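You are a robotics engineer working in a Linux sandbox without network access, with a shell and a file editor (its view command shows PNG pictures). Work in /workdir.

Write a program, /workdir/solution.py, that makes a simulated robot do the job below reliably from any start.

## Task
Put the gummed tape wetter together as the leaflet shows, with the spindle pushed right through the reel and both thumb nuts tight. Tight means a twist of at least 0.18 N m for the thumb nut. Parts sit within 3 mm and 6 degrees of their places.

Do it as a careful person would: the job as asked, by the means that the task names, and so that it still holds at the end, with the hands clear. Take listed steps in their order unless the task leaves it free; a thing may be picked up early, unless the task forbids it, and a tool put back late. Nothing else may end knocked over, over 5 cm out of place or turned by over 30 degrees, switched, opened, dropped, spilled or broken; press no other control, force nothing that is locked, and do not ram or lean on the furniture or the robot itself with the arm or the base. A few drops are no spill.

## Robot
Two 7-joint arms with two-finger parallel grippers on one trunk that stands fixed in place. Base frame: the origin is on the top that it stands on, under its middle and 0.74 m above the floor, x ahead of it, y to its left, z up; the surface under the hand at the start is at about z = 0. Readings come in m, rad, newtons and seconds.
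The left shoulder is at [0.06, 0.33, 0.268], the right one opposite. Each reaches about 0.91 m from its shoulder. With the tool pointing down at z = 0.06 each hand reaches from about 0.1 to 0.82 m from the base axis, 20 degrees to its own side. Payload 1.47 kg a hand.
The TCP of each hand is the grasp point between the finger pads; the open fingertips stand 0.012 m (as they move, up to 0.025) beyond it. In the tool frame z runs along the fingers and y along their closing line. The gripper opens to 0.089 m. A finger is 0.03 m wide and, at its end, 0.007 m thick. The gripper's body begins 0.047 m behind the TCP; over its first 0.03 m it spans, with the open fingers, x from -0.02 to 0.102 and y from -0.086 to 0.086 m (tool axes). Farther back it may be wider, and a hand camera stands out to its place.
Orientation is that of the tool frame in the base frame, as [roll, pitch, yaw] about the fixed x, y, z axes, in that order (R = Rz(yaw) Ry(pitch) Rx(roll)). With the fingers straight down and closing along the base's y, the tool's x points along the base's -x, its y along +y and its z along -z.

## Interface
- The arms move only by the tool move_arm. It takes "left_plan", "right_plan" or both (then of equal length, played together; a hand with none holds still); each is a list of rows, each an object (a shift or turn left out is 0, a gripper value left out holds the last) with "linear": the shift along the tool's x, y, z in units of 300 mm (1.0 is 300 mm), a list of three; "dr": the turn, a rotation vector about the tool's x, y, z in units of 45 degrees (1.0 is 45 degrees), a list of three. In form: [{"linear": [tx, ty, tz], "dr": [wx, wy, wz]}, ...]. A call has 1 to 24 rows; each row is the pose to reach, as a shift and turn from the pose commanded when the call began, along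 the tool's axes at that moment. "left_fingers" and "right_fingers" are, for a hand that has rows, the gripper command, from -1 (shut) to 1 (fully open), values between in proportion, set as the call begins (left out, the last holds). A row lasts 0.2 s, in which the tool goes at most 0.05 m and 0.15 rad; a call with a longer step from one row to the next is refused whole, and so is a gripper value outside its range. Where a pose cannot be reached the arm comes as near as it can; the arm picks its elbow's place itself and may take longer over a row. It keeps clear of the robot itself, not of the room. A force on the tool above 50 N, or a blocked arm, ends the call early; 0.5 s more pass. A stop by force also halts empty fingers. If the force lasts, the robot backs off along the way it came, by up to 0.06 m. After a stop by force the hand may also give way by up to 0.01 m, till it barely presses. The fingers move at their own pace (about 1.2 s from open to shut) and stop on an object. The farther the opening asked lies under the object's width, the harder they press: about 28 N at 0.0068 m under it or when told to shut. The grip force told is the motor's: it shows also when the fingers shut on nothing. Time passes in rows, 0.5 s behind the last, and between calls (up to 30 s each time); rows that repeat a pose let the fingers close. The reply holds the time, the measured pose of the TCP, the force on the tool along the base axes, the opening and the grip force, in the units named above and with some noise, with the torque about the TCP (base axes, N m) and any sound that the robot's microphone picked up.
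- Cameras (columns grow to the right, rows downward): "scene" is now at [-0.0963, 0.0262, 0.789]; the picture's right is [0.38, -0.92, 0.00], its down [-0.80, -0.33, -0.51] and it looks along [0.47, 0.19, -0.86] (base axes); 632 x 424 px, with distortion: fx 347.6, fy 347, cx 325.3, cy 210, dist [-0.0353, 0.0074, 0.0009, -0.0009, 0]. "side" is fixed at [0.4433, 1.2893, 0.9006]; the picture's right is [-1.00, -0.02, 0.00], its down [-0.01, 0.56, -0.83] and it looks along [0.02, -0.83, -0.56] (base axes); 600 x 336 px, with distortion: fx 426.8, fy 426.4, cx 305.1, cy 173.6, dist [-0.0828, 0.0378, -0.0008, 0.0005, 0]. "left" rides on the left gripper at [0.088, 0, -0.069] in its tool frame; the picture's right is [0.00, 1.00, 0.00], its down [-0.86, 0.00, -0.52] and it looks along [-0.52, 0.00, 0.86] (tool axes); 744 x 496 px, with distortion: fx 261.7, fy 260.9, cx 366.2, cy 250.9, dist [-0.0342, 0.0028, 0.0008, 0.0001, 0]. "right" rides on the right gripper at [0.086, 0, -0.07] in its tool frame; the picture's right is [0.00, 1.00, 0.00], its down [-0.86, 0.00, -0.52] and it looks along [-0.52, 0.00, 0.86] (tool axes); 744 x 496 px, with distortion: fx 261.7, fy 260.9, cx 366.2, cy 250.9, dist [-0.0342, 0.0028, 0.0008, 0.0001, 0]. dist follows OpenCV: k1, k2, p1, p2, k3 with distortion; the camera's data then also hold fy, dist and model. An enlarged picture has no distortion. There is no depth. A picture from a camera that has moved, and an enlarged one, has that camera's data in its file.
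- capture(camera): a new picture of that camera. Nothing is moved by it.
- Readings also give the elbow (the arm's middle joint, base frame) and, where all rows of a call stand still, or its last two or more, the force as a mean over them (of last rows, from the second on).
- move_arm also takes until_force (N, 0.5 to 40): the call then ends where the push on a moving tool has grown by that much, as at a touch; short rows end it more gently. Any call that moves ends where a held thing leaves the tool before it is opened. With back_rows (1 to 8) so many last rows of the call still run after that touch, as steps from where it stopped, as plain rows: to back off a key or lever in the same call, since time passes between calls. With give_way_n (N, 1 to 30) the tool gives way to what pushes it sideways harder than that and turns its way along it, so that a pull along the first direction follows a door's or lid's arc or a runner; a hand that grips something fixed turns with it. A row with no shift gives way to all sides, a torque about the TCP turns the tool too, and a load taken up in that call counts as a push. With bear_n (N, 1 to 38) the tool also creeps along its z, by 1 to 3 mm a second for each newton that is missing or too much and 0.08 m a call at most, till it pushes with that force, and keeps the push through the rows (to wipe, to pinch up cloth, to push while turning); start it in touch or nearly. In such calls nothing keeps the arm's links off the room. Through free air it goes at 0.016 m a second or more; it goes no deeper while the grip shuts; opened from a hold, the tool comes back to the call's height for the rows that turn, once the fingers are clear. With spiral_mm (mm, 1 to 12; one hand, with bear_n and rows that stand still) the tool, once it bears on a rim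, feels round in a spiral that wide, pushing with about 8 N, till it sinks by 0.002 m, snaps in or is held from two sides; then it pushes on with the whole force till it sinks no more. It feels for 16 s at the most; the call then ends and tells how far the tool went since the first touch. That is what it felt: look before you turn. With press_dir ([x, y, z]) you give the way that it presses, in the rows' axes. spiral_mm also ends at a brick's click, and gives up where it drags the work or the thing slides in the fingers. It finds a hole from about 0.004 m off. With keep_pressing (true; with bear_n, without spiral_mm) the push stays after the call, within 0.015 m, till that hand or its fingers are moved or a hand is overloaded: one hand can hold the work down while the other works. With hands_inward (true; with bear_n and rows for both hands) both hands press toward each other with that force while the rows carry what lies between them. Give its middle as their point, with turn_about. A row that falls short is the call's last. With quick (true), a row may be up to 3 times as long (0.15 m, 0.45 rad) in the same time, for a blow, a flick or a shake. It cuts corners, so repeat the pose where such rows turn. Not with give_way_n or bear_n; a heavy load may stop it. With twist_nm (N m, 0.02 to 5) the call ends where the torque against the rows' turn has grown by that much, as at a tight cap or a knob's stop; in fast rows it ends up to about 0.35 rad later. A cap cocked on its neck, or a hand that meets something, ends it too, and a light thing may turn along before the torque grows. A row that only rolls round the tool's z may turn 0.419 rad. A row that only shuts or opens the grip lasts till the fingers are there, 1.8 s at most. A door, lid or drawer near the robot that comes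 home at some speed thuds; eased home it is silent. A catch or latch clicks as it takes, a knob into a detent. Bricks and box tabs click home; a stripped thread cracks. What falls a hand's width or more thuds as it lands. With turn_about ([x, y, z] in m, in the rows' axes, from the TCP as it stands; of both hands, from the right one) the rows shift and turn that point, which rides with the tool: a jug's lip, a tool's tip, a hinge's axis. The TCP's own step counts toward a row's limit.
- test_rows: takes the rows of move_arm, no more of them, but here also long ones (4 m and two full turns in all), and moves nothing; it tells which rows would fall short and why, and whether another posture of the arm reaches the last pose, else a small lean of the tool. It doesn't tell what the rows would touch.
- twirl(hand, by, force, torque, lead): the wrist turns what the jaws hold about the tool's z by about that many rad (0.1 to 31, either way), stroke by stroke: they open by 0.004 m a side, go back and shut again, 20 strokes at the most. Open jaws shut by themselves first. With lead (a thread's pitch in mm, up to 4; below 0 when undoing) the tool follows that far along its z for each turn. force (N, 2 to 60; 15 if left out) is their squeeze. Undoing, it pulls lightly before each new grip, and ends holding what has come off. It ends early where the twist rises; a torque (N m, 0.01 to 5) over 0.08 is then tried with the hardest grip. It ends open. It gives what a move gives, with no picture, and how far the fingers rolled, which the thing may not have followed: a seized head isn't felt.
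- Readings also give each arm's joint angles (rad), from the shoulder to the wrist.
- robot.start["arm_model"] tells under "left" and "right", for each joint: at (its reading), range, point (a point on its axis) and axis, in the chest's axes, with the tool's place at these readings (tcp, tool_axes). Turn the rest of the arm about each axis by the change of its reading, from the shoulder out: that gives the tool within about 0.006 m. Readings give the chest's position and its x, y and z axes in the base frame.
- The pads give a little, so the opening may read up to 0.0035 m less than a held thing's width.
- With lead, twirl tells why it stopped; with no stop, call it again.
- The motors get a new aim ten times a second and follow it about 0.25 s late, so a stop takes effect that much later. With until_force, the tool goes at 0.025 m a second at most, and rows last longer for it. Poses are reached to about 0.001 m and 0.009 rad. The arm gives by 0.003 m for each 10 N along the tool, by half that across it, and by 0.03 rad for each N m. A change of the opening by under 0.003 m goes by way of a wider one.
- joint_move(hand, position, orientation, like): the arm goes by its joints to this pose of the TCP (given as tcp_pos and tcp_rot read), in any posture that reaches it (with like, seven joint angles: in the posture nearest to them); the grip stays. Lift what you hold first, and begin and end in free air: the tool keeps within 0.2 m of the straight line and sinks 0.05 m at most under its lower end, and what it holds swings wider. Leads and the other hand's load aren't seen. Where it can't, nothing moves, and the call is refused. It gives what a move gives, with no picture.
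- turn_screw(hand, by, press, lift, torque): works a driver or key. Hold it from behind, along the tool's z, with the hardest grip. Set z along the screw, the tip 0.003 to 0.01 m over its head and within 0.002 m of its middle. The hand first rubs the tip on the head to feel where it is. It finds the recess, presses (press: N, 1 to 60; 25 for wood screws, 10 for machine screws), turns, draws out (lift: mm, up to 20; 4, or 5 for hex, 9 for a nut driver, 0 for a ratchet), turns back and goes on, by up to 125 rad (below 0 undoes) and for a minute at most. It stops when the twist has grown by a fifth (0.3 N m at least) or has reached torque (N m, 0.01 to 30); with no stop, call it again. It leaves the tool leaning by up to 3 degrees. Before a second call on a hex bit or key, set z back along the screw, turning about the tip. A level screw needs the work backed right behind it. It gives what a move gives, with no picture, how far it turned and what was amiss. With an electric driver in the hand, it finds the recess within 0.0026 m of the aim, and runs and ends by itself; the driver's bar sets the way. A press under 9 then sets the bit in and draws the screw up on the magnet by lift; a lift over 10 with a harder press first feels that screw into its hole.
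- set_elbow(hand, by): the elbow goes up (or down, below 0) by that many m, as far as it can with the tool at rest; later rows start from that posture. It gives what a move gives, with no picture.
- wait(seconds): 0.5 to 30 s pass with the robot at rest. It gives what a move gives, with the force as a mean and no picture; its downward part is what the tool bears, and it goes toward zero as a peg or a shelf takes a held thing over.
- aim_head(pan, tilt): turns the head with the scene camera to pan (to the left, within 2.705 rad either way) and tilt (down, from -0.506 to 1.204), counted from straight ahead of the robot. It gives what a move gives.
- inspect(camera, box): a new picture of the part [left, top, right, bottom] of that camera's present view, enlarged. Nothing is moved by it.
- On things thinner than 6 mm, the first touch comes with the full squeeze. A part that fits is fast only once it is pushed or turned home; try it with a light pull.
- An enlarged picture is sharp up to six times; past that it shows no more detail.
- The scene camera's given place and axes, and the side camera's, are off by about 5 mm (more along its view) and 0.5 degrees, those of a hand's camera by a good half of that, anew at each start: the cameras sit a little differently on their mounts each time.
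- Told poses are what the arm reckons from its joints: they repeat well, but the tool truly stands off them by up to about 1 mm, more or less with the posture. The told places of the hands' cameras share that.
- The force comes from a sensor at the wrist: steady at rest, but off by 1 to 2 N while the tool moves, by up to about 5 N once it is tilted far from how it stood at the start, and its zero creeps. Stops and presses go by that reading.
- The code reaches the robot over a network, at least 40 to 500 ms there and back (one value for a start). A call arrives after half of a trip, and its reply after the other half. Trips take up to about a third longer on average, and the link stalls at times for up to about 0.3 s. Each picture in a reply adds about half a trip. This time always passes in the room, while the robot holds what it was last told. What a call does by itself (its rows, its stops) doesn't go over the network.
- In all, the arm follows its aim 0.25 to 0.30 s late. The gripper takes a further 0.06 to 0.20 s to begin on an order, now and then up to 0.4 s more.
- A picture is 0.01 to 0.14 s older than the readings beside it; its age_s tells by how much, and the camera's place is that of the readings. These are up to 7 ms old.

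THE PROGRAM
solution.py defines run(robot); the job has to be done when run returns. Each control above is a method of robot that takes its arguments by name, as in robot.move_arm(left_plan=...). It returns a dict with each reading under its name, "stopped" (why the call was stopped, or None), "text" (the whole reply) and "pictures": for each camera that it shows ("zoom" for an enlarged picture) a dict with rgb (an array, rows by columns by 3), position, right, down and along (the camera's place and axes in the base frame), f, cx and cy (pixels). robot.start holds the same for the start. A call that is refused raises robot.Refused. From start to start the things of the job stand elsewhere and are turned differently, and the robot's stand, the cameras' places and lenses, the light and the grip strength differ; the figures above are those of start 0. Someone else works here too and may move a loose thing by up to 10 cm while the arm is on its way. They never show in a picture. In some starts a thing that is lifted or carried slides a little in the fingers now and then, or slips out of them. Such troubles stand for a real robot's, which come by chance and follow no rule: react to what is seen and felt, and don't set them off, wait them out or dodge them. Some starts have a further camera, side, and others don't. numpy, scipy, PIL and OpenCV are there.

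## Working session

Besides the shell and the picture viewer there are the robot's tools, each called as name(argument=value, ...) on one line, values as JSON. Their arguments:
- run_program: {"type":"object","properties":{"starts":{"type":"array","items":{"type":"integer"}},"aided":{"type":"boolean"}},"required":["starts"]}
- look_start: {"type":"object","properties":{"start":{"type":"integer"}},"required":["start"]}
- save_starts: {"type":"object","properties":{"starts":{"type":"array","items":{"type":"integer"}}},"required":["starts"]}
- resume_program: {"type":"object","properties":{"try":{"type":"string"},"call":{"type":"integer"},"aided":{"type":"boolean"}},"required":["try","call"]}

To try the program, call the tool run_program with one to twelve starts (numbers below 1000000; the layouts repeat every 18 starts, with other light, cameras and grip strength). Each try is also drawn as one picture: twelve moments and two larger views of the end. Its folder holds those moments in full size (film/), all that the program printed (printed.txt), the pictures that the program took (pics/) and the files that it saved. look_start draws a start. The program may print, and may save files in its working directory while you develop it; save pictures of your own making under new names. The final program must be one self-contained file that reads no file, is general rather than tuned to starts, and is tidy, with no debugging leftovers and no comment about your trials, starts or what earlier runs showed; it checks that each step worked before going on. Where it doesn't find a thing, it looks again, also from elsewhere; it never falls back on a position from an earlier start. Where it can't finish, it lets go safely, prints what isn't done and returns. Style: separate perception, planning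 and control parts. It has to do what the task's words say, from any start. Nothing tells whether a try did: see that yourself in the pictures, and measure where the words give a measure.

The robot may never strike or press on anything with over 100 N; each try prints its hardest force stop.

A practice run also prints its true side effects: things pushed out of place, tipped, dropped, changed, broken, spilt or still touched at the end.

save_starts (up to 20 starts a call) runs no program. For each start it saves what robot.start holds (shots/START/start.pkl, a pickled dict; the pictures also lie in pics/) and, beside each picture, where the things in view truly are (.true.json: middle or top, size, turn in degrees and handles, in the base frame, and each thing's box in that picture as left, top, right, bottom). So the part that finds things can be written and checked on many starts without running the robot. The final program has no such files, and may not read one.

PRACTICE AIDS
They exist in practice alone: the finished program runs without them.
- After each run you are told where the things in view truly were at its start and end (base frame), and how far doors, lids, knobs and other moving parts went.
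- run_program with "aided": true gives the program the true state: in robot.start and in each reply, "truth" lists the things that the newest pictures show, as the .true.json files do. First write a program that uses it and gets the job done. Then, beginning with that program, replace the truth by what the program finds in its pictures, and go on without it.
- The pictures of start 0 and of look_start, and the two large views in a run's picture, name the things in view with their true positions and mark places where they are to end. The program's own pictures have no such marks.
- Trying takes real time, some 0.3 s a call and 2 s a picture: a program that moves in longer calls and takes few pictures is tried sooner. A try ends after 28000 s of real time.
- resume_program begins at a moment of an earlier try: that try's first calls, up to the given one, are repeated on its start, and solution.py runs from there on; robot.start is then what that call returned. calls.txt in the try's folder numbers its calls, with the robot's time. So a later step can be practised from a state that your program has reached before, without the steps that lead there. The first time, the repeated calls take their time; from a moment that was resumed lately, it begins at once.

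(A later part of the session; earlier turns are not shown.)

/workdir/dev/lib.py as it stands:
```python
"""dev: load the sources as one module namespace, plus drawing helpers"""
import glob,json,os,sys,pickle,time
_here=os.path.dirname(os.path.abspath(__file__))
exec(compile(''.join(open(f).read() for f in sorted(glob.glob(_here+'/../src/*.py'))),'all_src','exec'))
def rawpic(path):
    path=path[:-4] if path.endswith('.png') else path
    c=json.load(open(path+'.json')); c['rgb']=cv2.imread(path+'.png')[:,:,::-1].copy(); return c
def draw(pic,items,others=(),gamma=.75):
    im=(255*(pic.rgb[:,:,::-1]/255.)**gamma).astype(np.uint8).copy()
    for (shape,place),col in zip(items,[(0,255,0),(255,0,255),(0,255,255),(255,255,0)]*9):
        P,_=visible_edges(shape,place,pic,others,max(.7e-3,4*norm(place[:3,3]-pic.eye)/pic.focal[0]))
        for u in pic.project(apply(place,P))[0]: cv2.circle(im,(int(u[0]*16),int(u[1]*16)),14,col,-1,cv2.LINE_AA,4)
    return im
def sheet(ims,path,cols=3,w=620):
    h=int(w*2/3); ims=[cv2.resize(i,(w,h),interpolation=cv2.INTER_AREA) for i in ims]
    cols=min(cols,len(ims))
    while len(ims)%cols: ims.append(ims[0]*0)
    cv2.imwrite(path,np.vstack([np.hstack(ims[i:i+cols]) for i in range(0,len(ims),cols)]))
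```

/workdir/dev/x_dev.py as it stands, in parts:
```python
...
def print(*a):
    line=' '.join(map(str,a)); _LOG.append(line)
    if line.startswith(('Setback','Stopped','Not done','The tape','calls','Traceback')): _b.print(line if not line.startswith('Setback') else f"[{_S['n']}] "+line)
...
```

```bash
cd /workdir; sed -n 90,120p dev/x_dev.py; ls runs/030_start73 | head -8; for d in runs/030_* runs/026_*; do f=$(ls $d/*.txt $d/*.log 2>/dev/null | grep -i log | head -1); [ -n "$f" ] && awk -v d=$d '/^== /{k=$2" "$3} /^   short/{s=s" "k":"$2} END{print d, s}' $f; done | sed 's/ left//g; s/ right//g' | cut -c1-260
```

```text
    _S.update(n=0,truth={},fit=0,stock=0,id=0); _LOG.clear(); _JM.clear()
    t=_time.process_time()
    try: _run(_Spy(robot))
    except Exception: print(_tb.format_exc())
    print('calls',_S['n'],'cpu',round(_time.process_time()-t))
    open('log.txt','w').write('\n'.join(_LOG)+'\n')
    open('jm.txt','w').write('\n'.join(map(repr,_JM))+'\n')
calls.txt
film
film.png
fit001.jpg
fit002.jpg
fit003.jpg
fit004.jpg
fit005.jpg
runs/030_start66  reel:-1.1 spindle:1.1 trough:74.3 wetting roller:1.1 pressure roller:0.3 guide roller:1.5 guide roller:1.0 tear bar:-0.1 thumb nut:6.3 thumb nut:5.8
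runs/030_start68  reel:-0.9 spindle:0.1 trough:75.4 wetting roller:0.2 pressure roller:0.1 guide roller:0.9 guide roller:1.1 tear bar:-0.4 thumb nut:5.8 thumb nut:5.3
runs/030_start69  reel:-0.5 spindle:1.4 trough:7.0 wetting roller:1.0 pressure roller:0.5 guide roller:1.7 guide roller:1.7 tear bar:-0.4 thumb nut:6.0 thumb nut:6.0
runs/030_start71  reel:1.5 spindle:0.8 trough:0.7 wetting roller:1.8 pressure roller:0.8 guide roller:1.3 guide roller:1.2 tear bar:-0.8 thumb nut:5.7 thumb nut:5.7
runs/030_start72  reel:1.7 spindle:0.8 trough:0.6 wetting roller:1.1 pressure roller:0.6 guide roller:0.8 guide roller:1.3 tear bar:-1.0 thumb nut:5.9 thumb nut:5.8
runs/030_start73  reel:3.7 reel:0.1 spindle:0.6 trough:0.9 wetting roller:1.2 pressure roller:0.6 guide roller:1.5 guide roller:0.3 tear bar:-0.0 thumb nut:4.5 thumb nut:5.7
runs/030_start74  reel:-0.5 spindle:0.4 trough:74.1 wetting roller:2.1 pressure roller:1.0 guide roller:0.9 guide roller:1.0 tear bar:-0.7 thumb nut:5.0 thumb nut:5.1
runs/030_start75  reel:1.0 spindle:0.3 trough:0.4 wetting roller:1.4 pressure roller:0.8 guide roller:1.3 guide roller:1.1 tear bar:-1.9 thumb nut:6.0 thumb nut:5.6
runs/030_start76  reel:2.0 spindle:0.6 trough:0.4 wetting roller:1.2 pressure roller:0.6 guide roller:1.7 guide roller:0.6 tear bar:-0.7 thumb nut:4.9 thumb nut:5.6
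runs/030_start77  reel:0.4 spindle:1.0 trough:0.7 wetting roller:0.8 pressure roller:0.6 guide roller:1.0 guide roller:1.4 tear bar:-0.8 thumb nut:5.1 thumb nut:5.8
runs/030_start79  reel:0.5 spindle:0.9 trough:1.3 wetting roller:1.1 pressure roller:11.1 guide roller:1.1 guide roller:1.4 tear bar:-0.6 thumb nut:5.0 thumb nut:5.5
runs/030_start80  reel:0.1 spindle:0.5 trough:0.0 wetting roller:1.2 pressure roller:0.9 guide roller:1.4 guide roller:1.3 tear bar:-0.9 thumb nut:6.1 thumb nut:5.9
runs/026_start54  reel:0.9 spindle:0.8 trough:0.6 wetting roller:1.2 pressure roller:0.8 guide roller:1.1 guide roller:1.5 tear bar:-0.4 thumb nut:5.9 thumb nut:5.7
runs/026_start56  reel:-0.2 spindle:0.3 trough:7.1 wetting roller:1.2 pressure roller:0.5 guide roller:1.3 guide roller:1.7 tear bar:-0.1 thumb nut:6.0 thumb nut:5.4
runs/026_start58  reel:1.4 spindle:1.8 trough:0.6 wetting roller:1.4 pressure roller:0.6 guide roller:1.5 guide roller:1.2 tear bar:-0.6 thumb nut:4.9 thumb nut:5.0
runs/026_start59  reel:0.4 spindle:1.2 trough:0.7 wetting roller:0.7 pressure roller:0.8 guide roller:1.0 guide roller:0.9 tear bar:12.5 thumb nut:5.5 thumb nut:5.7
runs/026_start61  reel:0.3 spindle:1.2 trough:6.2 wetting roller:1.1 pressure roller:0.7 guide roller:1.1 guide roller:1.2 tear bar:-0.4 thumb nut:5.6 thumb nut:5.4
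runs/026_start62  reel:4.3 reel:4.4 reel:7.1 reel:6.8 reel:7.1 reel:5.8 reel:5.3
runs/026_start63  reel:2.8 spindle:0.4 trough:7.2 wetting roller:1.9 pressure roller:0.4 guide roller:1.5 guide roller:1.5 tear bar:-1.2 thumb nut:5.9 thumb nut:5.2
runs/026_start64  reel:1.6 spindle:0.9 trough:0.7 wetting roller:1.1 pressure roller:0.9 guide roller:1.4 guide roller:1.7 tear bar:-0.8 thumb nut:5.9 thumb nut:5.5
runs/026_start65  reel:1.9 spindle:0.8 trough:6.8 wetting roller:1.0 pressure roller:0.9 guide roller:1.5 guide roller:1.7 tear bar:-0.8 thumb nut:5.8 thumb nut:5.3
runs/026_start67  reel:0.4 spindle:1.1 trough:1.0 wetting roller:1.0 pressure roller:0.8 guide roller:1.2 guide roller:1.7 tear bar:-0.8 thumb nut:4.7 thumb nut:5.4
runs/026_start70  reel:1.0 spindle:1.0 trough:1.3 wetting roller:1.1 pressure roller:1.1 guide roller:1.6 guide roller:1.2 tear bar:-0.7 thumb nut:5.1 thumb nut:6.4
runs/026_start78  reel:0.9 spindle:1.0 trough:0.2 wetting roller:1.0 pressure roller:0.5 guide roller:1.1 guide roller:1.4 tear bar:-0.9 thumb nut:5.9 thumb nut:5.8
```

```bash
cd /workdir; for s in 030_start69 026_start56 026_start63 026_start65 026_start61 030_start66 030_start68 030_start74; do echo "#### $s"; awk '/^== trough/{p=1} /^== wetting/{p=0} p' runs/$s/log.txt | tail -16 | cut -c1-330; done
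```

```text
#### 030_start69
  [113] t=211.7 joint_move left n=0 p=[0.3847, 0.1932, 0.1898] w=0.0559 F=[0.4, -0.2, -0.1] 
  [114] t=212.6 joint_move left n=0 p=[0.3849, 0.1934, 0.151] w=0.0559 F=[-0.1, 0.1, -0.1] 
  [116] fit28 trough sup 0.90 len 0.354 at [0.385 0.193 0.132] d [-0.2  0.3  0.1] [ 0.3  0.1 -0.1]
  [116] fit29 frame sup 0.73 len 5.613 at [0.411 0.223 0.   ] d [0.8 0.7 0.3] [-0.1 -0.2 -0.3]
  [117] t=214.1 move_arm left n=2 p=[0.3856, 0.1925, 0.1233] w=0.0559 F=[0.2, 0.0, 0.0] 
  [119] fit30 trough sup 0.89 len 0.355 at [0.385 0.192 0.104] d [-0.3 -0.3  0.3] [-0.1  0.   0. ]
  [119] fit31 frame sup 0.70 len 4.815 at [0.411 0.223 0.   ] d [-0.1 -0.1  0.1] [-0.  -0.   0.1]
  [120] t=215.3 move_arm left n=1 p=[0.3857, 0.1927, 0.1235] w=0.0559 F=[0.0, 0.0, -0.3] 
  [121] t=220.2 move_arm left n=24 p=[0.3865, 0.1927, 0.0494] w=0.0559 F=[0.0, -0.3, 0.8] ["stopped in row 22 (left hand): the force on the tool changed by as much as was asked; the commanded pose now lies on the row's line, as far along as the tool got"]
   short 7.0 True
  [122] t=224.6 move_arm left n=3 p=[0.3849, 0.1915, 0.0432] w=0.0559 F=[0.0, -0.1, 0.8] ['the left tool went since the first touch: [-0.0014, -0.0013, -0.006]', 'stopped in row 3 (left hand): it sank and bears again, or is held from two sides; the commanded pose is now the measured one']
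Setback (felt in): trough 0.8
  [123] t=226.1 move_arm left n=1 p=[0.3849, 0.1915, 0.0432] w=0.064 F=[0.0, 0.1, 0.2] 
  [124] t=228.1 move_arm left n=7 p=[0.3851, 0.1915, 0.1526] w=0.064 F=[0.1, -0.2, -0.2] 
  [126] fit32 frame sup 0.72 len 4.245 at [0.411 0.223 0.   ] d [-0.2  0.2 -0. ] [ 0.  0. -0.]
  [126] fit33 trough sup 0.90 len 0.178 at [0.385 0.192 0.024] d [-0.8 -0.1  0.2] [-0.2  0.  -0.6]
#### 026_start56
  [116] fit27 frame sup 0.79 len 5.742 at [0.387 0.043 0.001] d [-0.3  0.8 -0.6] [-0.3  0.2 -0.3]
  [117] t=211.7 move_arm left n=2 p=[0.3593, 0.0154, 0.1239] w=0.056 F=[-0.3, -0.1, -0.7] 
  [119] fit28 trough sup 0.84 len 0.390 at [0.359 0.014 0.104] d [-0.1  0.  -0.2] [-0.1  0.   0. ]
  [119] fit29 trough sup 0.83 len 0.390 at [0.359 0.014 0.104] d [-0.1  0.1 -0.2] [-0.2  0.   0. ]
  [119] fit30 trough sup 0.66 len 0.357 at [0.364 0.01  0.113] d [-0.2 -6.7  8.3] [-11.9   0.   -0.1]
  [119] fit31 frame sup 0.80 len 4.872 at [0.387 0.043 0.001] d [0.1 0.  0.1] [-0.1  0.   0. ]
  [120] t=212.9 move_arm left n=1 p=[0.3592, 0.0153, 0.1239] w=0.056 F=[-0.3, 0.0, -0.7] 
  [121] t=213.8 move_arm left n=1 p=[0.3593, 0.0153, 0.124] w=0.056 F=[-0.4, 0.0, -0.9] 
  [122] t=218.7 move_arm left n=24 p=[0.3597, 0.0158, 0.0502] w=0.056 F=[-0.2, 0.1, 0.1] ["stopped in row 22 (left hand): the force on the tool changed by as much as was asked; the commanded pose now lies on the row's line, as far along as the tool got"]
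   short 7.1 True
  [123] t=223.9 move_arm left n=3 p=[0.3586, 0.0138, 0.0438] w=0.056 F=[-0.1, 0.5, 0.2] ['the left tool went since the first touch: [-0.0017, -0.0012, -0.006]', 'stopped in row 3 (left hand): it sank and bears again, or is held from two sides; the commanded pose is now the measured one']
Setback (felt in): trough 0.7
  [124] t=224.9 move_arm left n=1 p=[0.3585, 0.0139, 0.0437] w=0.064 F=[-0.1, -0.1, -0.6] 
  [125] t=226.9 move_arm left n=7 p=[0.3586, 0.0138, 0.1522] w=0.064 F=[-0.1, 0.1, -0.9] 
  [127] fit32 frame sup 0.82 len 4.320 at [0.387 0.043 0.001] d [ 0.  -0.1 -0.1] [ 0.   0.  -0.1]
  [127] fit33 trough sup 0.93 len 0.181 at [0.359 0.014 0.024] d [-0.7 -0.3  0.4] [-0.2 -0.  -0.2]
#### 026_start63
  [127] t=236.9 move_arm right n=1 p=[0.3945, 0.15, 0.1241] w=0.056 F=[0.0, -0.1, -0.6] 
  [129] fit33 trough sup 0.77 len 0.355 at [0.394 0.151 0.105] d [-0.1 -0.4 -0. ] [-0.1  0.  -0.1]
  [129] fit34 trough sup 0.77 len 0.355 at [0.394 0.151 0.107] d [-0.1 -1.2  1.2] [-4.3  0.  -0.1]
  [129] fit35 trough sup 0.78 len 0.355 at [0.394 0.151 0.107] d [-0.1 -1.4  1.4] [-4.5  0.1 -0. ]
  [129] fit36 frame sup 0.82 len 4.848 at [0.366 0.123 0.001] d [ 0.2 -0.1  0. ] [-0.1  0.1 -0. ]
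  [130] t=238.7 move_arm right n=1 p=[0.3945, 0.15, 0.124] w=0.056 F=[0.1, -0.1, -0.8] 
  [131] t=239.6 move_arm right n=1 p=[0.3951, 0.1493, 0.1237] w=0.056 F=[0.0, -0.1, -0.8] 
  [132] t=240.5 move_arm right n=1 p=[0.395, 0.1494, 0.1238] w=0.056 F=[-0.3, -0.1, -1.0] 
  [133] t=245.5 move_arm right n=24 p=[0.3958, 0.1505, 0.0499] w=0.056 F=[-0.4, -0.3, 0.2] ["stopped in row 22 (right hand): the force on the tool changed by as much as was asked; the commanded pose now lies on the row's line, as far along as the tool got"]
   short 7.2 True
  [134] t=250.5 move_arm right n=3 p=[0.394, 0.1493, 0.044] w=0.056 F=[-0.8, 0.3, 0.4] ['the right tool went since the first touch: [-0.0019, -0.0017, -0.0057]', 'stopped in row 3 (right hand): it sank and bears again, or is held from two sides; the commanded pose is now the measured one']
Setback (felt in): trough 1.3
  [135] t=251.8 move_arm right n=1 p=[0.394, 0.1493, 0.0439] w=0.064 F=[-0.6, 0.1, -0.3] 
  [136] t=253.9 move_arm right n=7 p=[0.3936, 0.1486, 0.1525] w=0.064 F=[0.1, 0.1, -0.6] 
  [138] fit37 frame sup 0.82 len 4.221 at [0.366 0.123 0.001] d [-0.3 -0.3  0.2] [-0.1 -0.   0. ]
  [138] fit38 trough sup 0.91 len 0.162 at [0.395 0.15  0.025] d [ 0.4 -0.1  0.9] [ 0.2  0.  -0. ]
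#### 026_start65
  [112] fit26 trough sup 0.86 len 0.353 at [ 0.419 -0.224  0.135] d [0.2 0.6 0.4] [-0. -0. -0.]
  [112] fit27 frame sup 0.84 len 5.736 at [ 0.39  -0.197  0.004] d [ 0.4  0.2 -0.1] [-0.1 -0.1 -0.2]
  [113] t=202.1 move_arm left n=2 p=[0.4199, -0.2228, 0.127] w=0.056 F=[0.0, 0.1, -0.3] 
  [115] fit28 trough sup 0.87 len 0.353 at [ 0.419 -0.223  0.107] d [ 0.1 -0.4  0.2] [-0.1 -0.   0.1]
  [115] fit29 frame sup 0.84 len 4.845 at [ 0.39  -0.197  0.004] d [-0.2  0.  -0. ] [0. 0. 0.]
  [116] t=203.2 move_arm left n=1 p=[0.4202, -0.2226, 0.1271] w=0.056 F=[-0.1, -0.3, -0.5] 
  [117] t=204.0 move_arm left n=1 p=[0.4192, -0.2233, 0.1269] w=0.056 F=[0.3, -0.2, -0.5] 
  [118] t=204.8 move_arm left n=1 p=[0.4207, -0.2233, 0.1268] w=0.056 F=[0.0, 0.1, -0.5] 
  [119] t=209.4 move_arm left n=24 p=[0.4206, -0.2235, 0.0532] w=0.056 F=[-0.2, 0.6, 1.1] ["stopped in row 20 (left hand): the force on the tool changed by as much as was asked; the commanded pose now lies on the row's line, as far along as the tool got"]
   short 6.8 True
  [120] t=214.8 move_arm left n=3 p=[0.4184, -0.2223, 0.0472] w=0.056 F=[0.2, 0.4, 1.0] ['the left tool went since the first touch: [-0.0024, 0.0016, -0.0059]', 'stopped in row 3 (left hand): it sank and bears again, or is held from two sides; the commanded pose is now the measured one']
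Setback (felt in): trough 0.8
  [121] t=215.9 move_arm left n=1 p=[0.4184, -0.2223, 0.0471] w=0.0641 F=[0.0, 0.0, 0.0] 
  [122] t=217.9 move_arm left n=7 p=[0.4179, -0.2218, 0.1561] w=0.0641 F=[0.0, 0.1, -0.4] 
  [124] fit30 frame sup 0.85 len 4.344 at [ 0.39  -0.197  0.004] d [-0.  -0.  -0.1] [ 0.   0.  -0.1]
  [124] fit31 trough sup 0.95 len 0.135 at [ 0.419 -0.224  0.027] d [0.5 0.8 0.5] [ 0.3  0.  -0.1]
#### 026_start61
  [104] fit26 trough sup 0.85 len 0.358 at [0.373 0.172 0.133] d [-0.3 -2.3  0.8] [-0.4  0.1 -0.1]
  [104] fit27 frame sup 0.81 len 5.703 at [0.4   0.201 0.   ] d [-0.2  0.9  0.1] [-0.  -0.1 -0. ]
  [105] t=195.4 move_arm left n=2 p=[0.3705, 0.1753, 0.1246] w=0.0559 F=[-0.3, -0.3, 0.3] 
  [107] fit28 trough sup 0.90 len 0.356 at [0.372 0.174 0.104] d [-0.   0.6 -0.3] [ 0.2  0.  -0. ]
  [107] fit29 frame sup 0.85 len 4.899 at [0.4   0.201 0.   ] d [-0.1  0.1  0.1] [-0. -0. -0.]
  [108] t=196.8 move_arm left n=1 p=[0.3708, 0.1742, 0.1245] w=0.0559 F=[-0.5, -0.7, 0.0] 
  [109] t=197.7 move_arm left n=1 p=[0.3708, 0.1743, 0.1245] w=0.0559 F=[-0.5, -0.5, 0.0] 
  [110] t=198.6 move_arm left n=1 p=[0.3717, 0.1751, 0.1244] w=0.0559 F=[-0.4, -0.7, 0.1] 
  [111] t=203.4 move_arm left n=24 p=[0.3715, 0.1753, 0.0497] w=0.0559 F=[-0.5, -0.8, 1.2] ["stopped in row 21 (left hand): the force on the tool changed by as much as was asked; the commanded pose now lies on the row's line, as far along as the tool got"]
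   short 6.2 True
  [112] t=208.5 move_arm left n=3 p=[0.3701, 0.1741, 0.0436] w=0.0559 F=[-0.4, 0.0, 0.9] ['the left tool went since the first touch: [-0.0016, -0.0009, -0.0058]', 'stopped in row 3 (left hand): it sank and bears again, or is held from two sides; the commanded pose is now the measured one']
Setback (felt in): trough 0.1
  [113] t=210.2 move_arm left n=1 p=[0.3703, 0.174, 0.0435] w=0.0641 F=[-0.2, -0.5, 0.2] 
  [114] t=212.4 move_arm left n=7 p=[0.37, 0.1742, 0.1522] w=0.0641 F=[-0.1, -0.7, 0.1] 
  [116] fit30 frame sup 0.83 len 4.317 at [ 0.4    0.201 -0.   ] d [ 0.  -0.1 -0.1] [ 0.1  0.  -0. ]
  [116] fit31 trough sup 0.93 len 0.184 at [0.372 0.172 0.024] d [-0.9 -0.6  0.5] [-0.   0.   0.1]
#### 030_start66
  [106] fit21 trough sup 0.92 len 0.356 at [0.371 0.139 0.132] d [ 0.4 -1.2 -0.3] [ 0.6 -0.  -0.1]
  [106] fit22 frame sup 0.85 len 5.766 at [0.342 0.168 0.   ] d [-1.8  1.6 -0.5] [-0.1 -0.2  0.2]
  [107] t=215.6 move_arm left n=2 p=[0.3694, 0.1387, 0.1244] w=0.056 F=[-0.2, 0.1, 0.0] 
  [109] fit23 trough sup 0.92 len 0.361 at [0.37  0.14  0.104] d [ 0.5  0.1 -0.1] [ 0.  0. -0.]
  [109] fit24 frame sup 0.85 len 4.890 at [ 0.342  0.168 -0.   ] d [-0.   0.  -0.1] [ 0.  0. -0.]
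  [110] t=216.9 move_arm left n=1 p=[0.3693, 0.1387, 0.1243] w=0.056 F=[-0.2, 0.0, 0.1] 
  [111] t=217.8 move_arm left n=1 p=[0.3696, 0.1377, 0.124] w=0.056 F=[-0.1, 0.1, 0.0] 
  [112] t=218.6 move_arm left n=1 p=[0.3705, 0.1384, 0.124] w=0.056 F=[0.1, 0.1, -0.4] 
  [113] t=220.6 move_arm left n=24 p=[0.3708, 0.1388, 0.1175] w=0.056 F=[-0.1, 0.1, 0.6] ["stopped in row 7 (left hand): the force on the tool changed by as much as was asked; the commanded pose now lies on the row's line, as far along as the tool got"]
   short 74.3 True
  [114] t=229.2 move_arm left n=3 p=[0.3695, 0.1376, 0.0433] w=0.056 F=[-0.5, 0.0, 0.9] ['the left tool went since the first touch: [-0.0013, -0.0009, -0.0739]', 'stopped in row 3 (left hand): it sank and bears again, or is held from two sides; the commanded pose is now the measured one']
Setback (felt in): trough 0.1
  [115] t=230.2 move_arm left n=1 p=[0.3694, 0.1376, 0.0432] w=0.0641 F=[-0.3, 0.0, 0.0] 
  [116] t=232.2 move_arm left n=7 p=[0.3686, 0.1377, 0.1517] w=0.0641 F=[0.2, 0.2, 0.1] 
  [118] fit25 frame sup 0.86 len 4.269 at [0.341 0.168 0.   ] d [-0.1 -0.1  0.2] [ 0.  0. -0.]
  [118] fit26 trough sup 0.94 len 0.137 at [0.37  0.139 0.024] d [-0.6  0.2  0.6] [0.  0.  0.1]
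#### 030_start68
  [105] fit27 trough sup 0.77 len 0.356 at [0.479 0.133 0.128] d [-0.2 -2.1 -3.8] [-2. -0. -0.]
  [105] fit28 frame sup 0.80 len 5.343 at [ 0.446  0.113 -0.   ] d [ 0.7  0.3 -0.9] [-0.2 -0.  -0.5]
  [106] t=215.7 move_arm left n=2 p=[0.4778, 0.1362, 0.1275] w=0.0561 F=[0.1, -0.3, -0.4] 
  [108] fit29 trough sup 0.83 len 0.356 at [0.477 0.136 0.103] d [-0.1  1.1 -0.4] [ 0.8 -0.   0.1]
  [108] fit30 trough sup 0.83 len 0.356 at [0.477 0.136 0.103] d [-0.1  1.3 -0.5] [ 1.  -0.   0.1]
  [108] fit31 trough sup 0.83 len 0.356 at [0.477 0.136 0.103] d [-0.1  1.3 -0.5] [ 1.  -0.   0.1]
  [108] fit32 frame sup 0.79 len 4.806 at [0.446 0.113 0.   ] d [-0.  -0.4  0.4] [ 0. -0.  0.]
  [109] t=217.6 move_arm left n=1 p=[0.4787, 0.1358, 0.1289] w=0.0561 F=[0.0, -0.3, -0.4] 
  [110] t=219.6 move_arm left n=24 p=[0.4789, 0.1352, 0.1231] w=0.0561 F=[0.5, -1.3, -0.4] ["stopped in row 6 (left hand): the force on the tool changed by as much as was asked; the commanded pose now lies on the row's line, as far along as the tool got"]
   short 75.4 True
  [111] t=233.5 move_arm left n=3 p=[0.4788, 0.1356, 0.0499] w=0.0561 F=[0.5, -0.8, 0.7] ['the left tool went since the first touch: [-0.0007, 0.0, -0.0001]', 'stopped in row 3 (left hand): it sank and bears again, or is held from two sides; the commanded pose is now the measured one']
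Setback (felt in): trough 2.2
  [112] t=234.9 move_arm left n=1 p=[0.4787, 0.1356, 0.0498] w=0.064 F=[-0.2, -0.3, -0.4] 
  [113] t=237.0 move_arm left n=7 p=[0.4783, 0.1352, 0.1584] w=0.064 F=[0.0, -0.3, -0.4] 
  [115] fit33 frame sup 0.80 len 4.200 at [ 0.446  0.113 -0.   ] d [-0.1  0.  -0.4] [-0. -0. -0.]
  [115] fit34 trough sup 0.95 len 0.138 at [0.477 0.135 0.023] d [-0.9  0.7  0.5] [ 0.2 -0.  -0. ]
#### 030_start74
  [120] t=222.4 move_arm left n=1 p=[0.3581, 0.0143, 0.1227] w=0.056 F=[0.0, 0.1, -0.1] 
  [122] fit25 trough sup 0.85 len 0.356 at [0.358 0.013 0.104] d [-0.2 -0.2 -0.2] [ 0.1 -0.   0. ]
  [122] fit26 trough sup 0.82 len 0.356 at [0.358 0.013 0.104] d [-0.1 -0.3 -0. ] [ 0.1 -0.   0. ]
  [122] fit27 trough sup 0.77 len 0.356 at [0.36  0.012 0.109] d [-0.  -2.3  4.7] [-10.9  -0.1  -0. ]
  [122] fit28 frame sup 0.87 len 4.818 at [0.386 0.043 0.   ] d [-0.2  0.1 -0. ] [-0.  0.  0.]
  [123] t=223.9 move_arm left n=1 p=[0.3581, 0.0142, 0.1228] w=0.056 F=[0.0, 0.2, -0.3] 
  [124] t=224.8 move_arm left n=1 p=[0.3587, 0.0158, 0.1226] w=0.056 F=[-0.2, 0.2, -0.2] 
  [125] t=225.7 move_arm left n=1 p=[0.3593, 0.0147, 0.1227] w=0.056 F=[-0.1, 0.1, -0.1] 
  [126] t=227.6 move_arm left n=24 p=[0.3589, 0.0142, 0.1162] w=0.056 F=[0.0, 0.2, -0.3] ["stopped in row 6 (left hand): the force on the tool changed by as much as was asked; the commanded pose now lies on the row's line, as far along as the tool got"]
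   short 74.1 True
  [127] t=240.2 move_arm left n=3 p=[0.3574, 0.0147, 0.0425] w=0.056 F=[0.5, 0.1, 0.7] ['the left tool went since the first touch: [-0.0019, 0.0003, 0.0001]', 'stopped in row 3 (left hand): it sank and bears again, or is held from two sides; the commanded pose is now the measured one']
Setback (felt in): trough 0.4
  [128] t=241.9 move_arm left n=1 p=[0.3574, 0.0147, 0.0425] w=0.064 F=[0.0, 0.1, 0.1] 
  [129] t=243.9 move_arm left n=7 p=[0.3575, 0.0149, 0.152] w=0.064 F=[0.1, 0.1, -0.1] 
  [131] fit29 frame sup 0.87 len 4.227 at [ 0.386  0.043 -0.   ] d [ 0.3 -0.3 -0.2] [-0.  0. -0.]
  [131] fit30 trough sup 0.94 len 0.143 at [0.357 0.014 0.023] d [-0.9  0.8  0.3] [-0.1 -0.1  0.1]
```

```bash
cd /workdir; sed -n 1216,1426p solution.py; sed -n 1056,1106p solution.py
```

```text
@dataclass(eq=False)
class Stance:
    """A way for an arm to stand ready at `ready` and go straight on from there to `work`."""
    hand: str
    work: np.ndarray
    ready: np.ndarray
    posture: np.ndarray          # at `ready`
    work_posture: np.ndarray
    cost: float
    index: int                   # which of the asked poses it is for


def stances(room, hand, works, readies, opening, skip=(), least_gap=2 * MM, swivels=(0,)):
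    """The stances that reach the asked poses and keep clear of everything, cheapest first."""
    arm, works, readies = room.arms[hand], np.array(works), np.array(readies)
    points = hand_points(round(opening / MM))
    found = []
    index = np.flatnonzero(lowest(works, points) > room.floor + 1.2 * MM)
    gaps = np.full(len(works), np.nan)
    for swivel in swivels if len(index) else ():
        low, reached = arm.reach(works[index], swivel)
        high, also = arm.solve(readies[index], low, 4 if swivel else 2, 12)
        good = reached & also & (abs(high[:, 6]) < arm.high[6] - 0.12)
        if not good.any():
            continue
        low, high, chosen = low[good], high[good], index[good]
        fresh = chosen[np.isnan(gaps[chosen])]
        if len(fresh):
            halfway = works[fresh].copy()
            halfway[:, :3, 3] = (works[fresh, :3, 3] + readies[fresh, :3, 3]) / 2
            passed = works[fresh], halfway, readies[fresh]
            gaps[fresh] = np.min([room.hand_gaps(tools, points, skip) for tools in passed], 0)
        arm_gaps = np.minimum(room.arm_gaps(hand, low), room.arm_gaps(hand, high))
        costs = np.maximum(arm.strain(low), arm.strain(high)) + 2 * abs(swivel) \
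            + 0.04 / np.maximum(gaps[chosen], MM) + 0.08 / np.maximum(arm_gaps, MM) \
            + 10 * np.arccos(np.clip(-works[chosen, 2, 2], -1, 1)) \
            + room.mistrust(hand, works[chosen])
        found += [Stance(hand, works[i], readies[i], high[k], low[k], costs[k], i)
                  for k, i in enumerate(chosen) if gaps[i] > least_gap and arm_gaps[k] > 3 * MM]
    return sorted(found, key=lambda stance: stance.cost)


HOVER, CLEAR = 0.09, 0.035            # how far off the hand stands ready to pick, and a part to go in
PICK_PLAY, PUT_PLAY = 0.014, 0.008    # how much wider than the part the fingers stand then
SWIVELS = (0, -0.7, 0.7, -1.4, 1.4)


@dataclass(eq=False)
class Goal:
    """Where a part is to be put, and the straight way out of there."""
    place: np.ndarray
    way_out: np.ndarray
    travel: float
    step: Step = None
    lie: np.ndarray = None       # for a part that is being righted, how it is to lie


def goal_of(step, frame):
    return Goal(step.seat(frame), frame[:3, :3] @ step.way_out, step.travel * MM, step)


@dataclass(eq=False)
class Hold:
    """How a part sits in a hand."""
    tool: np.ndarray             # the tool's pose in the part's frame
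    width: float
    cost: float = 0.0


def holds_of(thing, grips, pitches, asides=(0,)):
    """The ways to hold a part as it lies, the upright and deep ones first."""
    level = inv(thing.fall.tipped()) if thing.fall else np.eye(4)
    holds = [Hold(level @ grip.tool(pitch, depth, aside, thing.place[2, 3]), grip.width * MM,
                  0.1 * abs(pitch) + 0.5 * abs(aside) + 3 * (depth < grip.depths[0]) + 4 * (grip is not grips[0]))
             for grip, pitch, aside in product(grips, pitches, asides) for depth in grip.depths]
    holds = [hold for hold in holds
             if thing.kind.shape.distance(apply(hold.tool, hand_points(round(hold.width / MM) + 2))).min() > 0]
    return sorted(holds, key=lambda hold: hold.cost)


def plan_picks(room, hand, thing, hold):
    """The stances for taking a part with a hold."""
    works = thing.place @ thing.kind.alike(bool(thing.fall)) @ hold.tool
    return stances(room, hand, works, works @ pose(-HOVER * Z), hold.width + PICK_PLAY, [thing], swivels=SWIVELS)


def plan_puts(room, hand, thing, hold, goal):
    """The stances for bringing a part, so held, to a goal."""
    works = goal.place @ thing.kind.alike() @ hold.tool
    readies = pose(goal.way_out * (goal.travel + CLEAR)) @ works
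    return stances(room, hand, works, readies, hold.width + PUT_PLAY, [thing], MM, SWIVELS)


@dataclass(eq=False)
class Transfer:
    """A way to bring a part from where it lies to a goal, in one grip."""
    hold: Hold
    pick: Stance
    put: Stance
    goal: Goal
    onward: float = 0.0          # the cost of what is left to do after it

    @property
    def cost(self):
        carry = joint_span(self.pick.posture, self.put.posture)
        return self.hold.cost + self.pick.cost + self.put.cost + 3 * carry + self.onward


def cheapest(options):
    return min(filter(None, options), key=lambda option: option.cost, default=None)


def plan_transfer(room, thing, goal):
    """The best way to bring a part to its goal in one grip, if there is one."""
    best = None
    pitches = (0,) if thing.kind in (REEL, NUT) else LEANS[:5]
    for hold, hand in product(holds_of(thing, thing.kind.grips[:1], pitches), HANDS):
        if best and best.hold.cost + best.pick.cost < hold.cost + 3:
            break
        puts = plan_puts(room, hand, thing, hold, goal)
        picks = plan_picks(room, hand, thing, hold) if puts else []
        best = cheapest([best, *(Transfer(hold, pick, put, goal) for pick, put in product(picks[:8], puts[:8]))])
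    return best


def free_goals(room, thing, lie=None):
    """Places on the bench with room for a hand all round, the nearest first; upright unless a lie is given."""
    spots, near = room.spots, thing.place[:3, 3]
    if lie is None:
        lie = pose(Z * thing.kind.rest, Z * yaw_of(thing.place))
        turns = (0,) if thing.kind is NUT else (0, 90, -90, 180)[:4 // len(thing.kind.flips)]
    else:
        turns = range(0, 360, 60)
    gaps = np.min([room.point_gaps(spots + (0, 0, z), [thing], 0.03) for z in (0.01, 0.08)], 0)
    off_columns = np.min([norm(spots[:, :2] - arm.shoulder[:2], axis=1) for arm in room.arms.values()], 0)
    merit = 8 * gaps + 4 * np.minimum(off_columns, 0.3) + 4 * np.minimum(norm(spots, axis=1), 0.22) \
        - norm(spots[:, :2] - near[:2], axis=1)
    merit[(gaps < 0.015) | (spots[:, 0] < 0.05)] = -np.inf
    while merit.max() > -np.inf:
        spot = spots[merit.argmax()]
        merit[norm(spots - spot, axis=1) < 0.06] = -np.inf
        for turn in turns:
            yield Goal(pose(spot, Z * turn * DEG) @ lie, Z, 0.02, lie=lie if len(turns) > 4 else None)


def plan_set_down(room, hand, thing, hold, planned):
    """The stance for setting a held part on the bench: at the planned place if that still suits, else near by."""
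    goals = [planned] * (not planned.step) + list(islice(free_goals(room, thing, planned.lie), 40))
    best = None
    for goal in goals:
        raised = Goal(shifted(goal.place, 2.5 * MM * Z), Z, goal.travel)
        best = cheapest([best, *plan_puts(room, hand, thing, hold, raised)[:1]])
        if best and best.cost < (35 if goal is planned else 10):
            break
    return best


def cheapest_picks(room, thing, holds):
    """The few best ways to pick a part up, each as its hold and its stance."""
    picks = []
    for hold, hand in product(holds, HANDS):
        if len(picks) < 4 or hold.cost < picks[0][0].cost + picks[0][1].cost - 3:
            picks += [(hold, pick) for pick in plan_picks(room, hand, thing, hold)[:2 if thing.fall else 1]]
            picks.sort(key=lambda pick: pick[0].cost + pick[1].cost)
    return picks[:6]


def plan_righting(room, thing, most=48):
    """A transfer that turns a fallen part back by a right angle.

    The hand leans one way to take the part and the other way to leave it.
    """
    fall, shape = thing.fall, thing.kind.shape
    leans = (45,) if thing.kind is REEL else (33, 57)
    holds = [Hold(fall.tool(shape, lean, side), fall.grips[0].width * MM) for lean, side in product(leans, (1, -1))]
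    picks = cheapest_picks(room, thing, holds)
    best, lie = None, shifted(shape.resting(fall.tipped(90)), fall.drop * MM * Z)
    for count, goal in enumerate(islice(free_goals(room, thing, lie), most if picks else 0)):
        for hold, pick in picks[:4]:
            puts = plan_puts(room, pick.hand, thing, hold, goal)
            best = cheapest([best, *(Transfer(hold, pick, put, goal) for put in puts[:2])])
        if best and best.put.cost + 4 * joint_span(best.pick.posture, best.put.posture) < 16 + count / 2:
            break
    return best


def plan_direct(room, thing, goal):
    """A transfer that takes a part straight to its goal or, if it has fallen over, turns it back."""
    return plan_righting(room, thing) if thing.fall else plan_transfer(room, thing, goal)


def plan_relay(room, thing, goal):
    """A transfer to a free place on the bench from where the part can go on."""
    kind, fall = thing.kind, thing.fall
    picks = cheapest_picks(room, thing, holds_of(thing, (fall or kind).grips, (*LEANS, -45, 45), (0, -7, 7)))
    best, lying = None, thing.place
    stops = free_goals(room, thing, fall and kind.shape.resting(fall.tipped()))
    for count, stop in enumerate(islice(stops, 24 if picks else 0)):
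        thing.place = stop.place
        onward = plan_righting(room, thing, 6) if fall else plan_transfer(room, thing, goal)
        thing.place = lying
        for hold, pick in picks if onward else ():
            puts = plan_puts(room, pick.hand, thing, hold, stop)
            best = cheapest([best, *(Transfer(hold, pick, put, stop, onward.cost) for put in puts[:8])])
        goes_on_easily = onward and onward.pick.cost < (16 + 2 * count if fall else 6)
        if best and best.put.cost < 10 + best.pick.cost / 2 and goes_on_easily:
            break
    return best

        return np.vstack([postures[reached & (postures[:, 5] < 1.9)] for postures, reached in found])


def fixed_balls(arms, spare=0.0):
    """Balls round the robot's fixed parts, with some room to spare round the columns."""
    return np.vstack([POLE, *(arm.column() + (0, 0, 0, spare) for arm in arms.values())])


def surface_points(shape, spacing):
    """Points spread over the faces of a shape made of boxes."""
    points = []
    for corners in shape.corners:
        low, high = corners.min(0), corners.max(0)
        block = grid(*(np.linspace(a, b, max(2, round((b - a) / spacing) + 1)) for a, b in zip(low, high)))
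        points.append(block[(np.isclose(block, low) | np.isclose(block, high)).any(1)])
    return np.vstack(points)


@lru_cache(None)
def hand_points(opening_mm):
    """Points spread over the gripper and its camera, closest together at the fingertips."""
    fine = surface_points(hand_shape(opening_mm), 0.008)
    coarse = surface_points(hand_shape(opening_mm), 0.018)
    return np.vstack([fine[fine[:, 2] > -0.03], coarse[coarse[:, 2] <= -0.03], surface_points(CAMERA_BODY, 0.015)])


def ball_gaps(balls, others):
    """The least gap from each ball to any of the others."""
    centres = balls[..., :3].reshape(-1, 3)
    gaps = by_chunks(lambda chunk: (cdist(chunk, others[:, :3]) - others[:, 3]).min(1), centres, 500)
    return gaps.reshape(balls.shape[:-1]) - balls[..., 3]


def riding(tools, points):
    """Where points that ride on the tool are, for each of its poses."""
    return points @ tools[:, :3, :3].swapaxes(1, 2) + tools[:, None, :3, 3]


def lowest(tools, points):
    """The height of the lowest of some points that ride on the tool, for each of its poses."""
    return (points @ tools[:, 2, :3].T + tools[:, 2, 3]).min(0)


def rider_gaps(tools, points, balls):
    """The least gap between some balls and points that ride on the tool, for each of its poses."""
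    middle = (points.min(0) + points.max(0)) / 2
    gaps = cdist(riding(tools, middle[None])[:, 0], balls[:, :3]) - balls[:, 3] - norm(points - middle, axis=1).max()
    for tool, row in zip(tools, gaps):
        near = row < 0.06
        if near.any():
            row[near] = cdist(balls[near, :3], apply(tool, points)).min(1) - balls[near, 3]
```

```bash
cd /workdir; cat dev/dry.py | head -120; ls dev; grep -h "refused" runs/0[23]*/printed.txt | wc -l; grep -l "refused" runs/0[23]*/printed.txt; grep -c REFUSED runs/030_*/log.txt runs/026_*/log.txt | tr '\n' ' '
```

```text
"""kinematic dry run of the whole job with true places: python dry.py layouts..."""
from truth import *
import builtins, traceback
BENCHES=pickle.load(open('/workdir/dev/benches.pkl','rb'))
def bench_of(i):
    if i in BENCHES: return BENCHES[i]
    L=room_of(i).find(LEAFLET)[0].place
    j=min(BENCHES,key=lambda j: abs(yaw_of(room_of(j).find(LEAFLET)[0].place)-yaw_of(L))+apart(room_of(j).find(LEAFLET)[0].place,L))
    return BENCHES[j]
class R:
    class Refused(Exception): pass
STAT={}
import lib
G=lib.__dict__
def prints(*a):
    if str(a[0]).startswith(('Setback','Not done','The tape')) or VERB: builtins.print('   ',*a)
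G['print']=prints
class FakeBody(Body):
    def __init__(s,robot):
        s.q={h:np.array(robot.start[h+'_joint angles']) for h in HANDS}; s.w={h:.0888 for h in HANDS}
        s.arms={h:Arm(robot.start['arm_model'][h],pose(robot.start['chest position'])) for h in HANDS}
        s.aims={h:s.tool(h) for h in HANDS}; s.mounts={h:np.eye(4) for h in HANDS}; s.wide={}; s.start=robot.start; s.readings={'stopped':None}
        s.T0={h:s.tool(h) for h in HANDS}
    def tool(s,h): return s.arms[h].tool_at(s.q[h])
    def posture(s,h): return s.q[h].copy()
    def opening(s,h): return s.w[h]
    def force(s,h): return np.zeros(3)
    def call(s,*a,**k): return None
    def swing(s,h,p,tool=None):
        STAT['swings']+=1; STAT['span']+=joint_span(s.q[h],p)
        load=JOB.pilot.load
        if load and load.hand==h:
            STAT['carry']+=joint_span(s.q[h],p); STAT['high']=max(STAT['high'],s.arms[h].tool_at(p)[2,3])
        if VERB: builtins.print('      swing',h,p.round(2),s.arms[h].tool_at(p)[:3,3])
        s.q[h]=np.array(p); s.aims[h]=s.tool(h)
    def glide(s,h,*legs,**o):
        goal=legs[-1][0]; stop=None
        who=sys._getframe(1).f_code.co_name
        if 'until_force' in o and who=="push_home": goal=shifted(goal,.005*unit(s.tool(h)[:3,3]-goal[:3,3])); stop='force'
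        if 'until_force' in o and who=='set_down': goal=shifted(goal,.02*Z); stop='force'
        q,ok=s.arms[h].solve(goal[None],[s.q[h]],2)
        if not ok[0]: builtins.print('    glide out of reach',who)
        s.q[h]=q[0]; s.aims[h]=goal; return stop
    def settle(s,h,goal,across): return s.glide(h,(goal,.01))
    def fingers(s,h,o): s.w[h]=o if o>0 else s.w[h]-PICK_PLAY
    def picture(s,h):
        d=dict(s.start['pictures'][h]); c=s.tool(h)@inv(s.T0[h])@camera_pose(d)
        d.update(position=c[:3,3],right=c[:3,0],down=c[:3,1],along=c[:3,2]); STAT['pics']+=1
        return s.hand_picture(h,d)
    def head_picture(s,*a): return s.picture('left')
G['Body']=FakeBody
G['Colours']=lambda p:p
def take_stock(s,pictures,cells,kinds=STOCK):
    for t in TRUE:
        if t.kind in kinds and t not in s.room.things: s.room.things.append(t)
Scout.take_stock=take_stock
G['fit_edges']=lambda shape,guess,pics,*a,**k: Fit(guess,.9 if pics else 0,1,np.eye(4))
Scout.sight=lambda *a:None; Scout.sight_load=lambda *a:None; Scout.sight_seat=lambda *a:True
Room.missing=lambda s:[]
def screw(s,hand,nut):
    body=s.body; up=body.tool(hand); STAT.setdefault('strokes',[]).append(np.round(plan_strokes(s.room,hand,body.posture(hand),up,nut,body.balls(other_hand(hand))),1).tolist())
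Fitter.screw_down=screw
_ex=Course.explore
def ex(s,m):
    t=time.time(); r=_ex(s,m); STAT['explore'].append((len(r) if r else 0,round(time.time()-t,1))); return r
Course.explore=ex
_pr=G['plan_route']
def pr(c,thorough):
    r=_pr(c,thorough)
    if r is None and thorough:
        builtins.print('      FAIL',c.hand,'from',c.arm.tool_at(c.ends[0])[:3,3],c.ends[0].round(2),'to',c.arm.tool_at(c.ends[1])[:3,3],c.ends[1].round(2),'gaps',(c.end_gaps/MM).round().tolist(),'other',JOB.body.tool(other_hand(c.hand))[:3,3],JOB.body.q[other_hand(c.hand)].round(2),'w',round(JOB.body.w[c.hand]/MM),flush=True)
        STAT['fails']=STAT.get('fails',0)+1
        if STAT['fails']>int(os.environ.get('FAILS',99)): raise KeyError('enough')
    return r
G['plan_route']=pr
VERB='-v' in sys.argv
for i in [int(a) for a in sys.argv[1:] if a.isdigit()]:
    STAT.clear(); STAT.update(swings=0,span=0,carry=0,high=0,pics=0,explore=[])
    r=R(); r.start=start_of(i); TRUE=room_of(i).things; G['find_bench']=lambda v:bench_of(i)
    t=time.time(); JOB=Job(r)
    try: JOB.run()
    except KeyError: pass
    except Exception: traceback.print_exc()
    builtins.print(i,{k:round(float(v),2) if isinstance(v,float) else v for k,v in STAT.items()},'cpu',round(time.time()-t),flush=True)
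import resource;builtins.print(resource.getrusage(0).ru_maxrss//1024,'MB')
benches.pkl
benches.py
dry.py
e_drop.py
e_exp.py
e_probe.py
e_refuse.py
e_spindle.py
lib.py
meas1.py
meas2.py
meas3.py
meas4.py
meas5.py
mont.py
replay.py
sv.py
t1.py
t10.py
t11.py
t12.py
t13.py
t14.py
t15.py
t16.py
t17.py
t18.py
t19.py
t2.py
t20.py
t21.py
t22.py
t23.py
t24.py
t25.py
t26.py
t27.py
t3.py
t4.py
t5.py
t6.py
t7.py
t8.py
t9.py
truth.py
util.py
x_base.py
x_dev.py
x_head.py
x_survey.py
x_tw.py
16
runs/021_start55/printed.txt
runs/021_start60/printed.txt
runs/022_start60/printed.txt
runs/035_start94/printed.txt
runs/030_start66/log.txt:0 runs/030_start68/log.txt:0 runs/030_start69/log.txt:0 runs/030_start71/log.txt:0 runs/030_start72/log.txt:0 runs/030_start73/log.txt:2 runs/030_start74/log.txt:1 runs/030_start75/log.txt:0 runs/030_start76/log.txt:0 runs/030_start77/log.txt:0 runs/030_start79/log.txt:0 runs/030_start80/log.txt:0 runs/026_start54/log.txt:0 runs/026_start56/log.txt:1 runs/026_start58/log.txt:0 runs/026_start59/log.txt:0 runs/026_start61/log.txt:1 runs/026_start62/log.txt:1 runs/026_start63/log.txt:0 runs/026_start64/log.txt:0 runs/026_start65/log.txt:0 runs/026_start67/log.txt:1 runs/026_start70/log.txt:1 runs/026_start78/log.txt:2 
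```

```bash
cd /workdir; cat > solution.py <<'E'
import numpy as np
from scipy.spatial.transform import Rotation
def show(tag, r):
    print(tag, r['time'], r['left_tcp_pos'], r['left_tcp_rot'], r['left_grip_width'], r['left_gripper_force'], r['left_ft_force'], r['left_ft_torque'], r['stopped'])
    print('   ', [l for l in r['text'].split('\n') if 'since' in l])
    t = r.get('truth')
    if t:
        t = t['things'] if isinstance(t, dict) else t
        for x in t:
            if x['name'] in ('water trough', 'tape wetter frame'):
                print('   ', {k: v for k, v in x.items() if k in ('name', 'centre', 'yaw', 'tilt')})
def run(robot):
    show('start', robot.start)
    show('pic', robot.capture(camera='left'))
    robot.inspect(camera='left', box=[246, 170, 486, 330])
    r = robot.move_arm(left_plan=[{}] * 3, bear_n=6, spiral_mm=3, press_dir=[0, 0, 1])
    show('spiral', r)
    show('pic', robot.capture(camera='left'))
    robot.inspect(camera='left', box=[246, 170, 486, 330])
    for d in ([0, 1.5, 0], [0, -3, 0], [0, 1.5, 0], [1.5, 0, 0], [-3, 0, 0], [1.5, 0, 0], [0, 0, 2], [0, 0, 2]):
        row = {'linear': [v / 300 for v in d]}
        show(str(d), robot.move_arm(left_plan=[row] * 4))
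    show('pic', robot.capture(camera='left'))
    robot.inspect(camera='left', box=[246, 170, 486, 330])
E
```

```text
(no output)
```

resume_program(try="035_start97", call=155, aided=true)

```text
start 97: the program crashed; ended at 334 s after 1 calls; force stops 0; side effects: wetter trough is still touched; picture: runs/036_start97/film.png
truly, at the start (base frame, m): tape wetter frame middle [0.4, 0.202, 0.048], turned -135.0 degrees; gummed tape reel middle [0.58, 0.559, 0.068], turned -110.0 degrees; reel spindle middle [0.419, 0.62, 0.013], turned -50.0 degrees; water trough middle [0.346, 0.324, 0.011], turned 43.0 degrees; wetting roller middle [0.429, 0.082, 0.02], turned 87.0 degrees; guide roller middle [0.149, -0.023, 0.031], turned -146.0 degrees; pressure roller middle [0.14, 0.201, 0.012], turned 91.0 degrees; guide roller middle [0.054, -0.088, 0.031], turned -146.0 degrees; tear bar middle [0.182, 0.274, 0.005], turned 16.0 degrees; thumb nut middle [0.246, 0.223, 0.008], turned 172.0 degrees; thumb nut middle [0.224, 0.083, 0.008], turned -27.0 degrees; reel holder middle [0.571, 0.534, 0.02], turned -110.0 degrees; leaflet middle [0.611, 0.03, 0.133], turned -136.0 degrees; roller rack middle [0.131, -0.035, 0.018], turned -146.0 degrees
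truly, at the end (base frame, m): tape wetter frame middle [0.4, 0.202, 0.048], turned -135.0 degrees; gummed tape reel middle [0.479, 0.278, 0.074], turned -135.0 degrees; reel spindle middle [0.465, 0.292, 0.075], turned -135.0 degrees; water trough middle [0.37, 0.173, 0.023], turned -135.0 degrees; wetting roller middle [0.429, 0.082, 0.02], turned 87.0 degrees; guide roller middle [0.149, -0.023, 0.031], turned -146.0 degrees; pressure roller middle [0.14, 0.201, 0.012], turned 91.0 degrees; guide roller middle [0.054, -0.088, 0.031], turned -146.0 degrees; tear bar middle [0.182, 0.274, 0.005], turned 16.0 degrees; thumb nut middle [0.246, 0.223, 0.008], turned 172.0 degrees; thumb nut middle [0.224, 0.083, 0.008], turned -27.0 degrees; leaflet middle [0.611, 0.03, 0.133], turned -136.0 degrees; roller rack middle [0.131, -0.035, 0.018], turned -146.0 degrees; reel holder middle [0.571, 0.534, 0.02], turned -110.0 degrees
start 333.4 [0.3695, 0.1734, 0.0519] [3.138, -0.028, -0.787] 0.0559 27.3 [0.4, -0.5, 1.1] [0.02, -0.09, -0.03] stopped in row 23 (left hand): the force on the tool changed by as much as was asked; the commanded pose now lies on the row's line, as far along as the tool got
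    []
    {'name': 'tape wetter frame', 'centre': [0.4, 0.202, 0.048], 'yaw': -135.0, 'tilt': 0}
    {'name': 'water trough', 'centre': [0.37, 0.173, 0.023], 'yaw': -135.0, 'tilt': 0}
Traceback (most recent call last):
  File "solution.py", line 14, in run
    show('pic', robot.capture(camera='left'))
    ~~~~^^^^^^^^^^^^^^^^^^^^^^^^^^^^^^^^^^^^^
  File "solution.py", line 4, in show
    print(tag, r['time'], r['left_tcp_pos'], r['left_tcp_rot'], r['left_grip_width'], r['left_gripper_force'], r['left_ft_force'], r['left_ft_torque'], r['stopped'])
               ~^^^^^^^^
KeyError: 'time'
```

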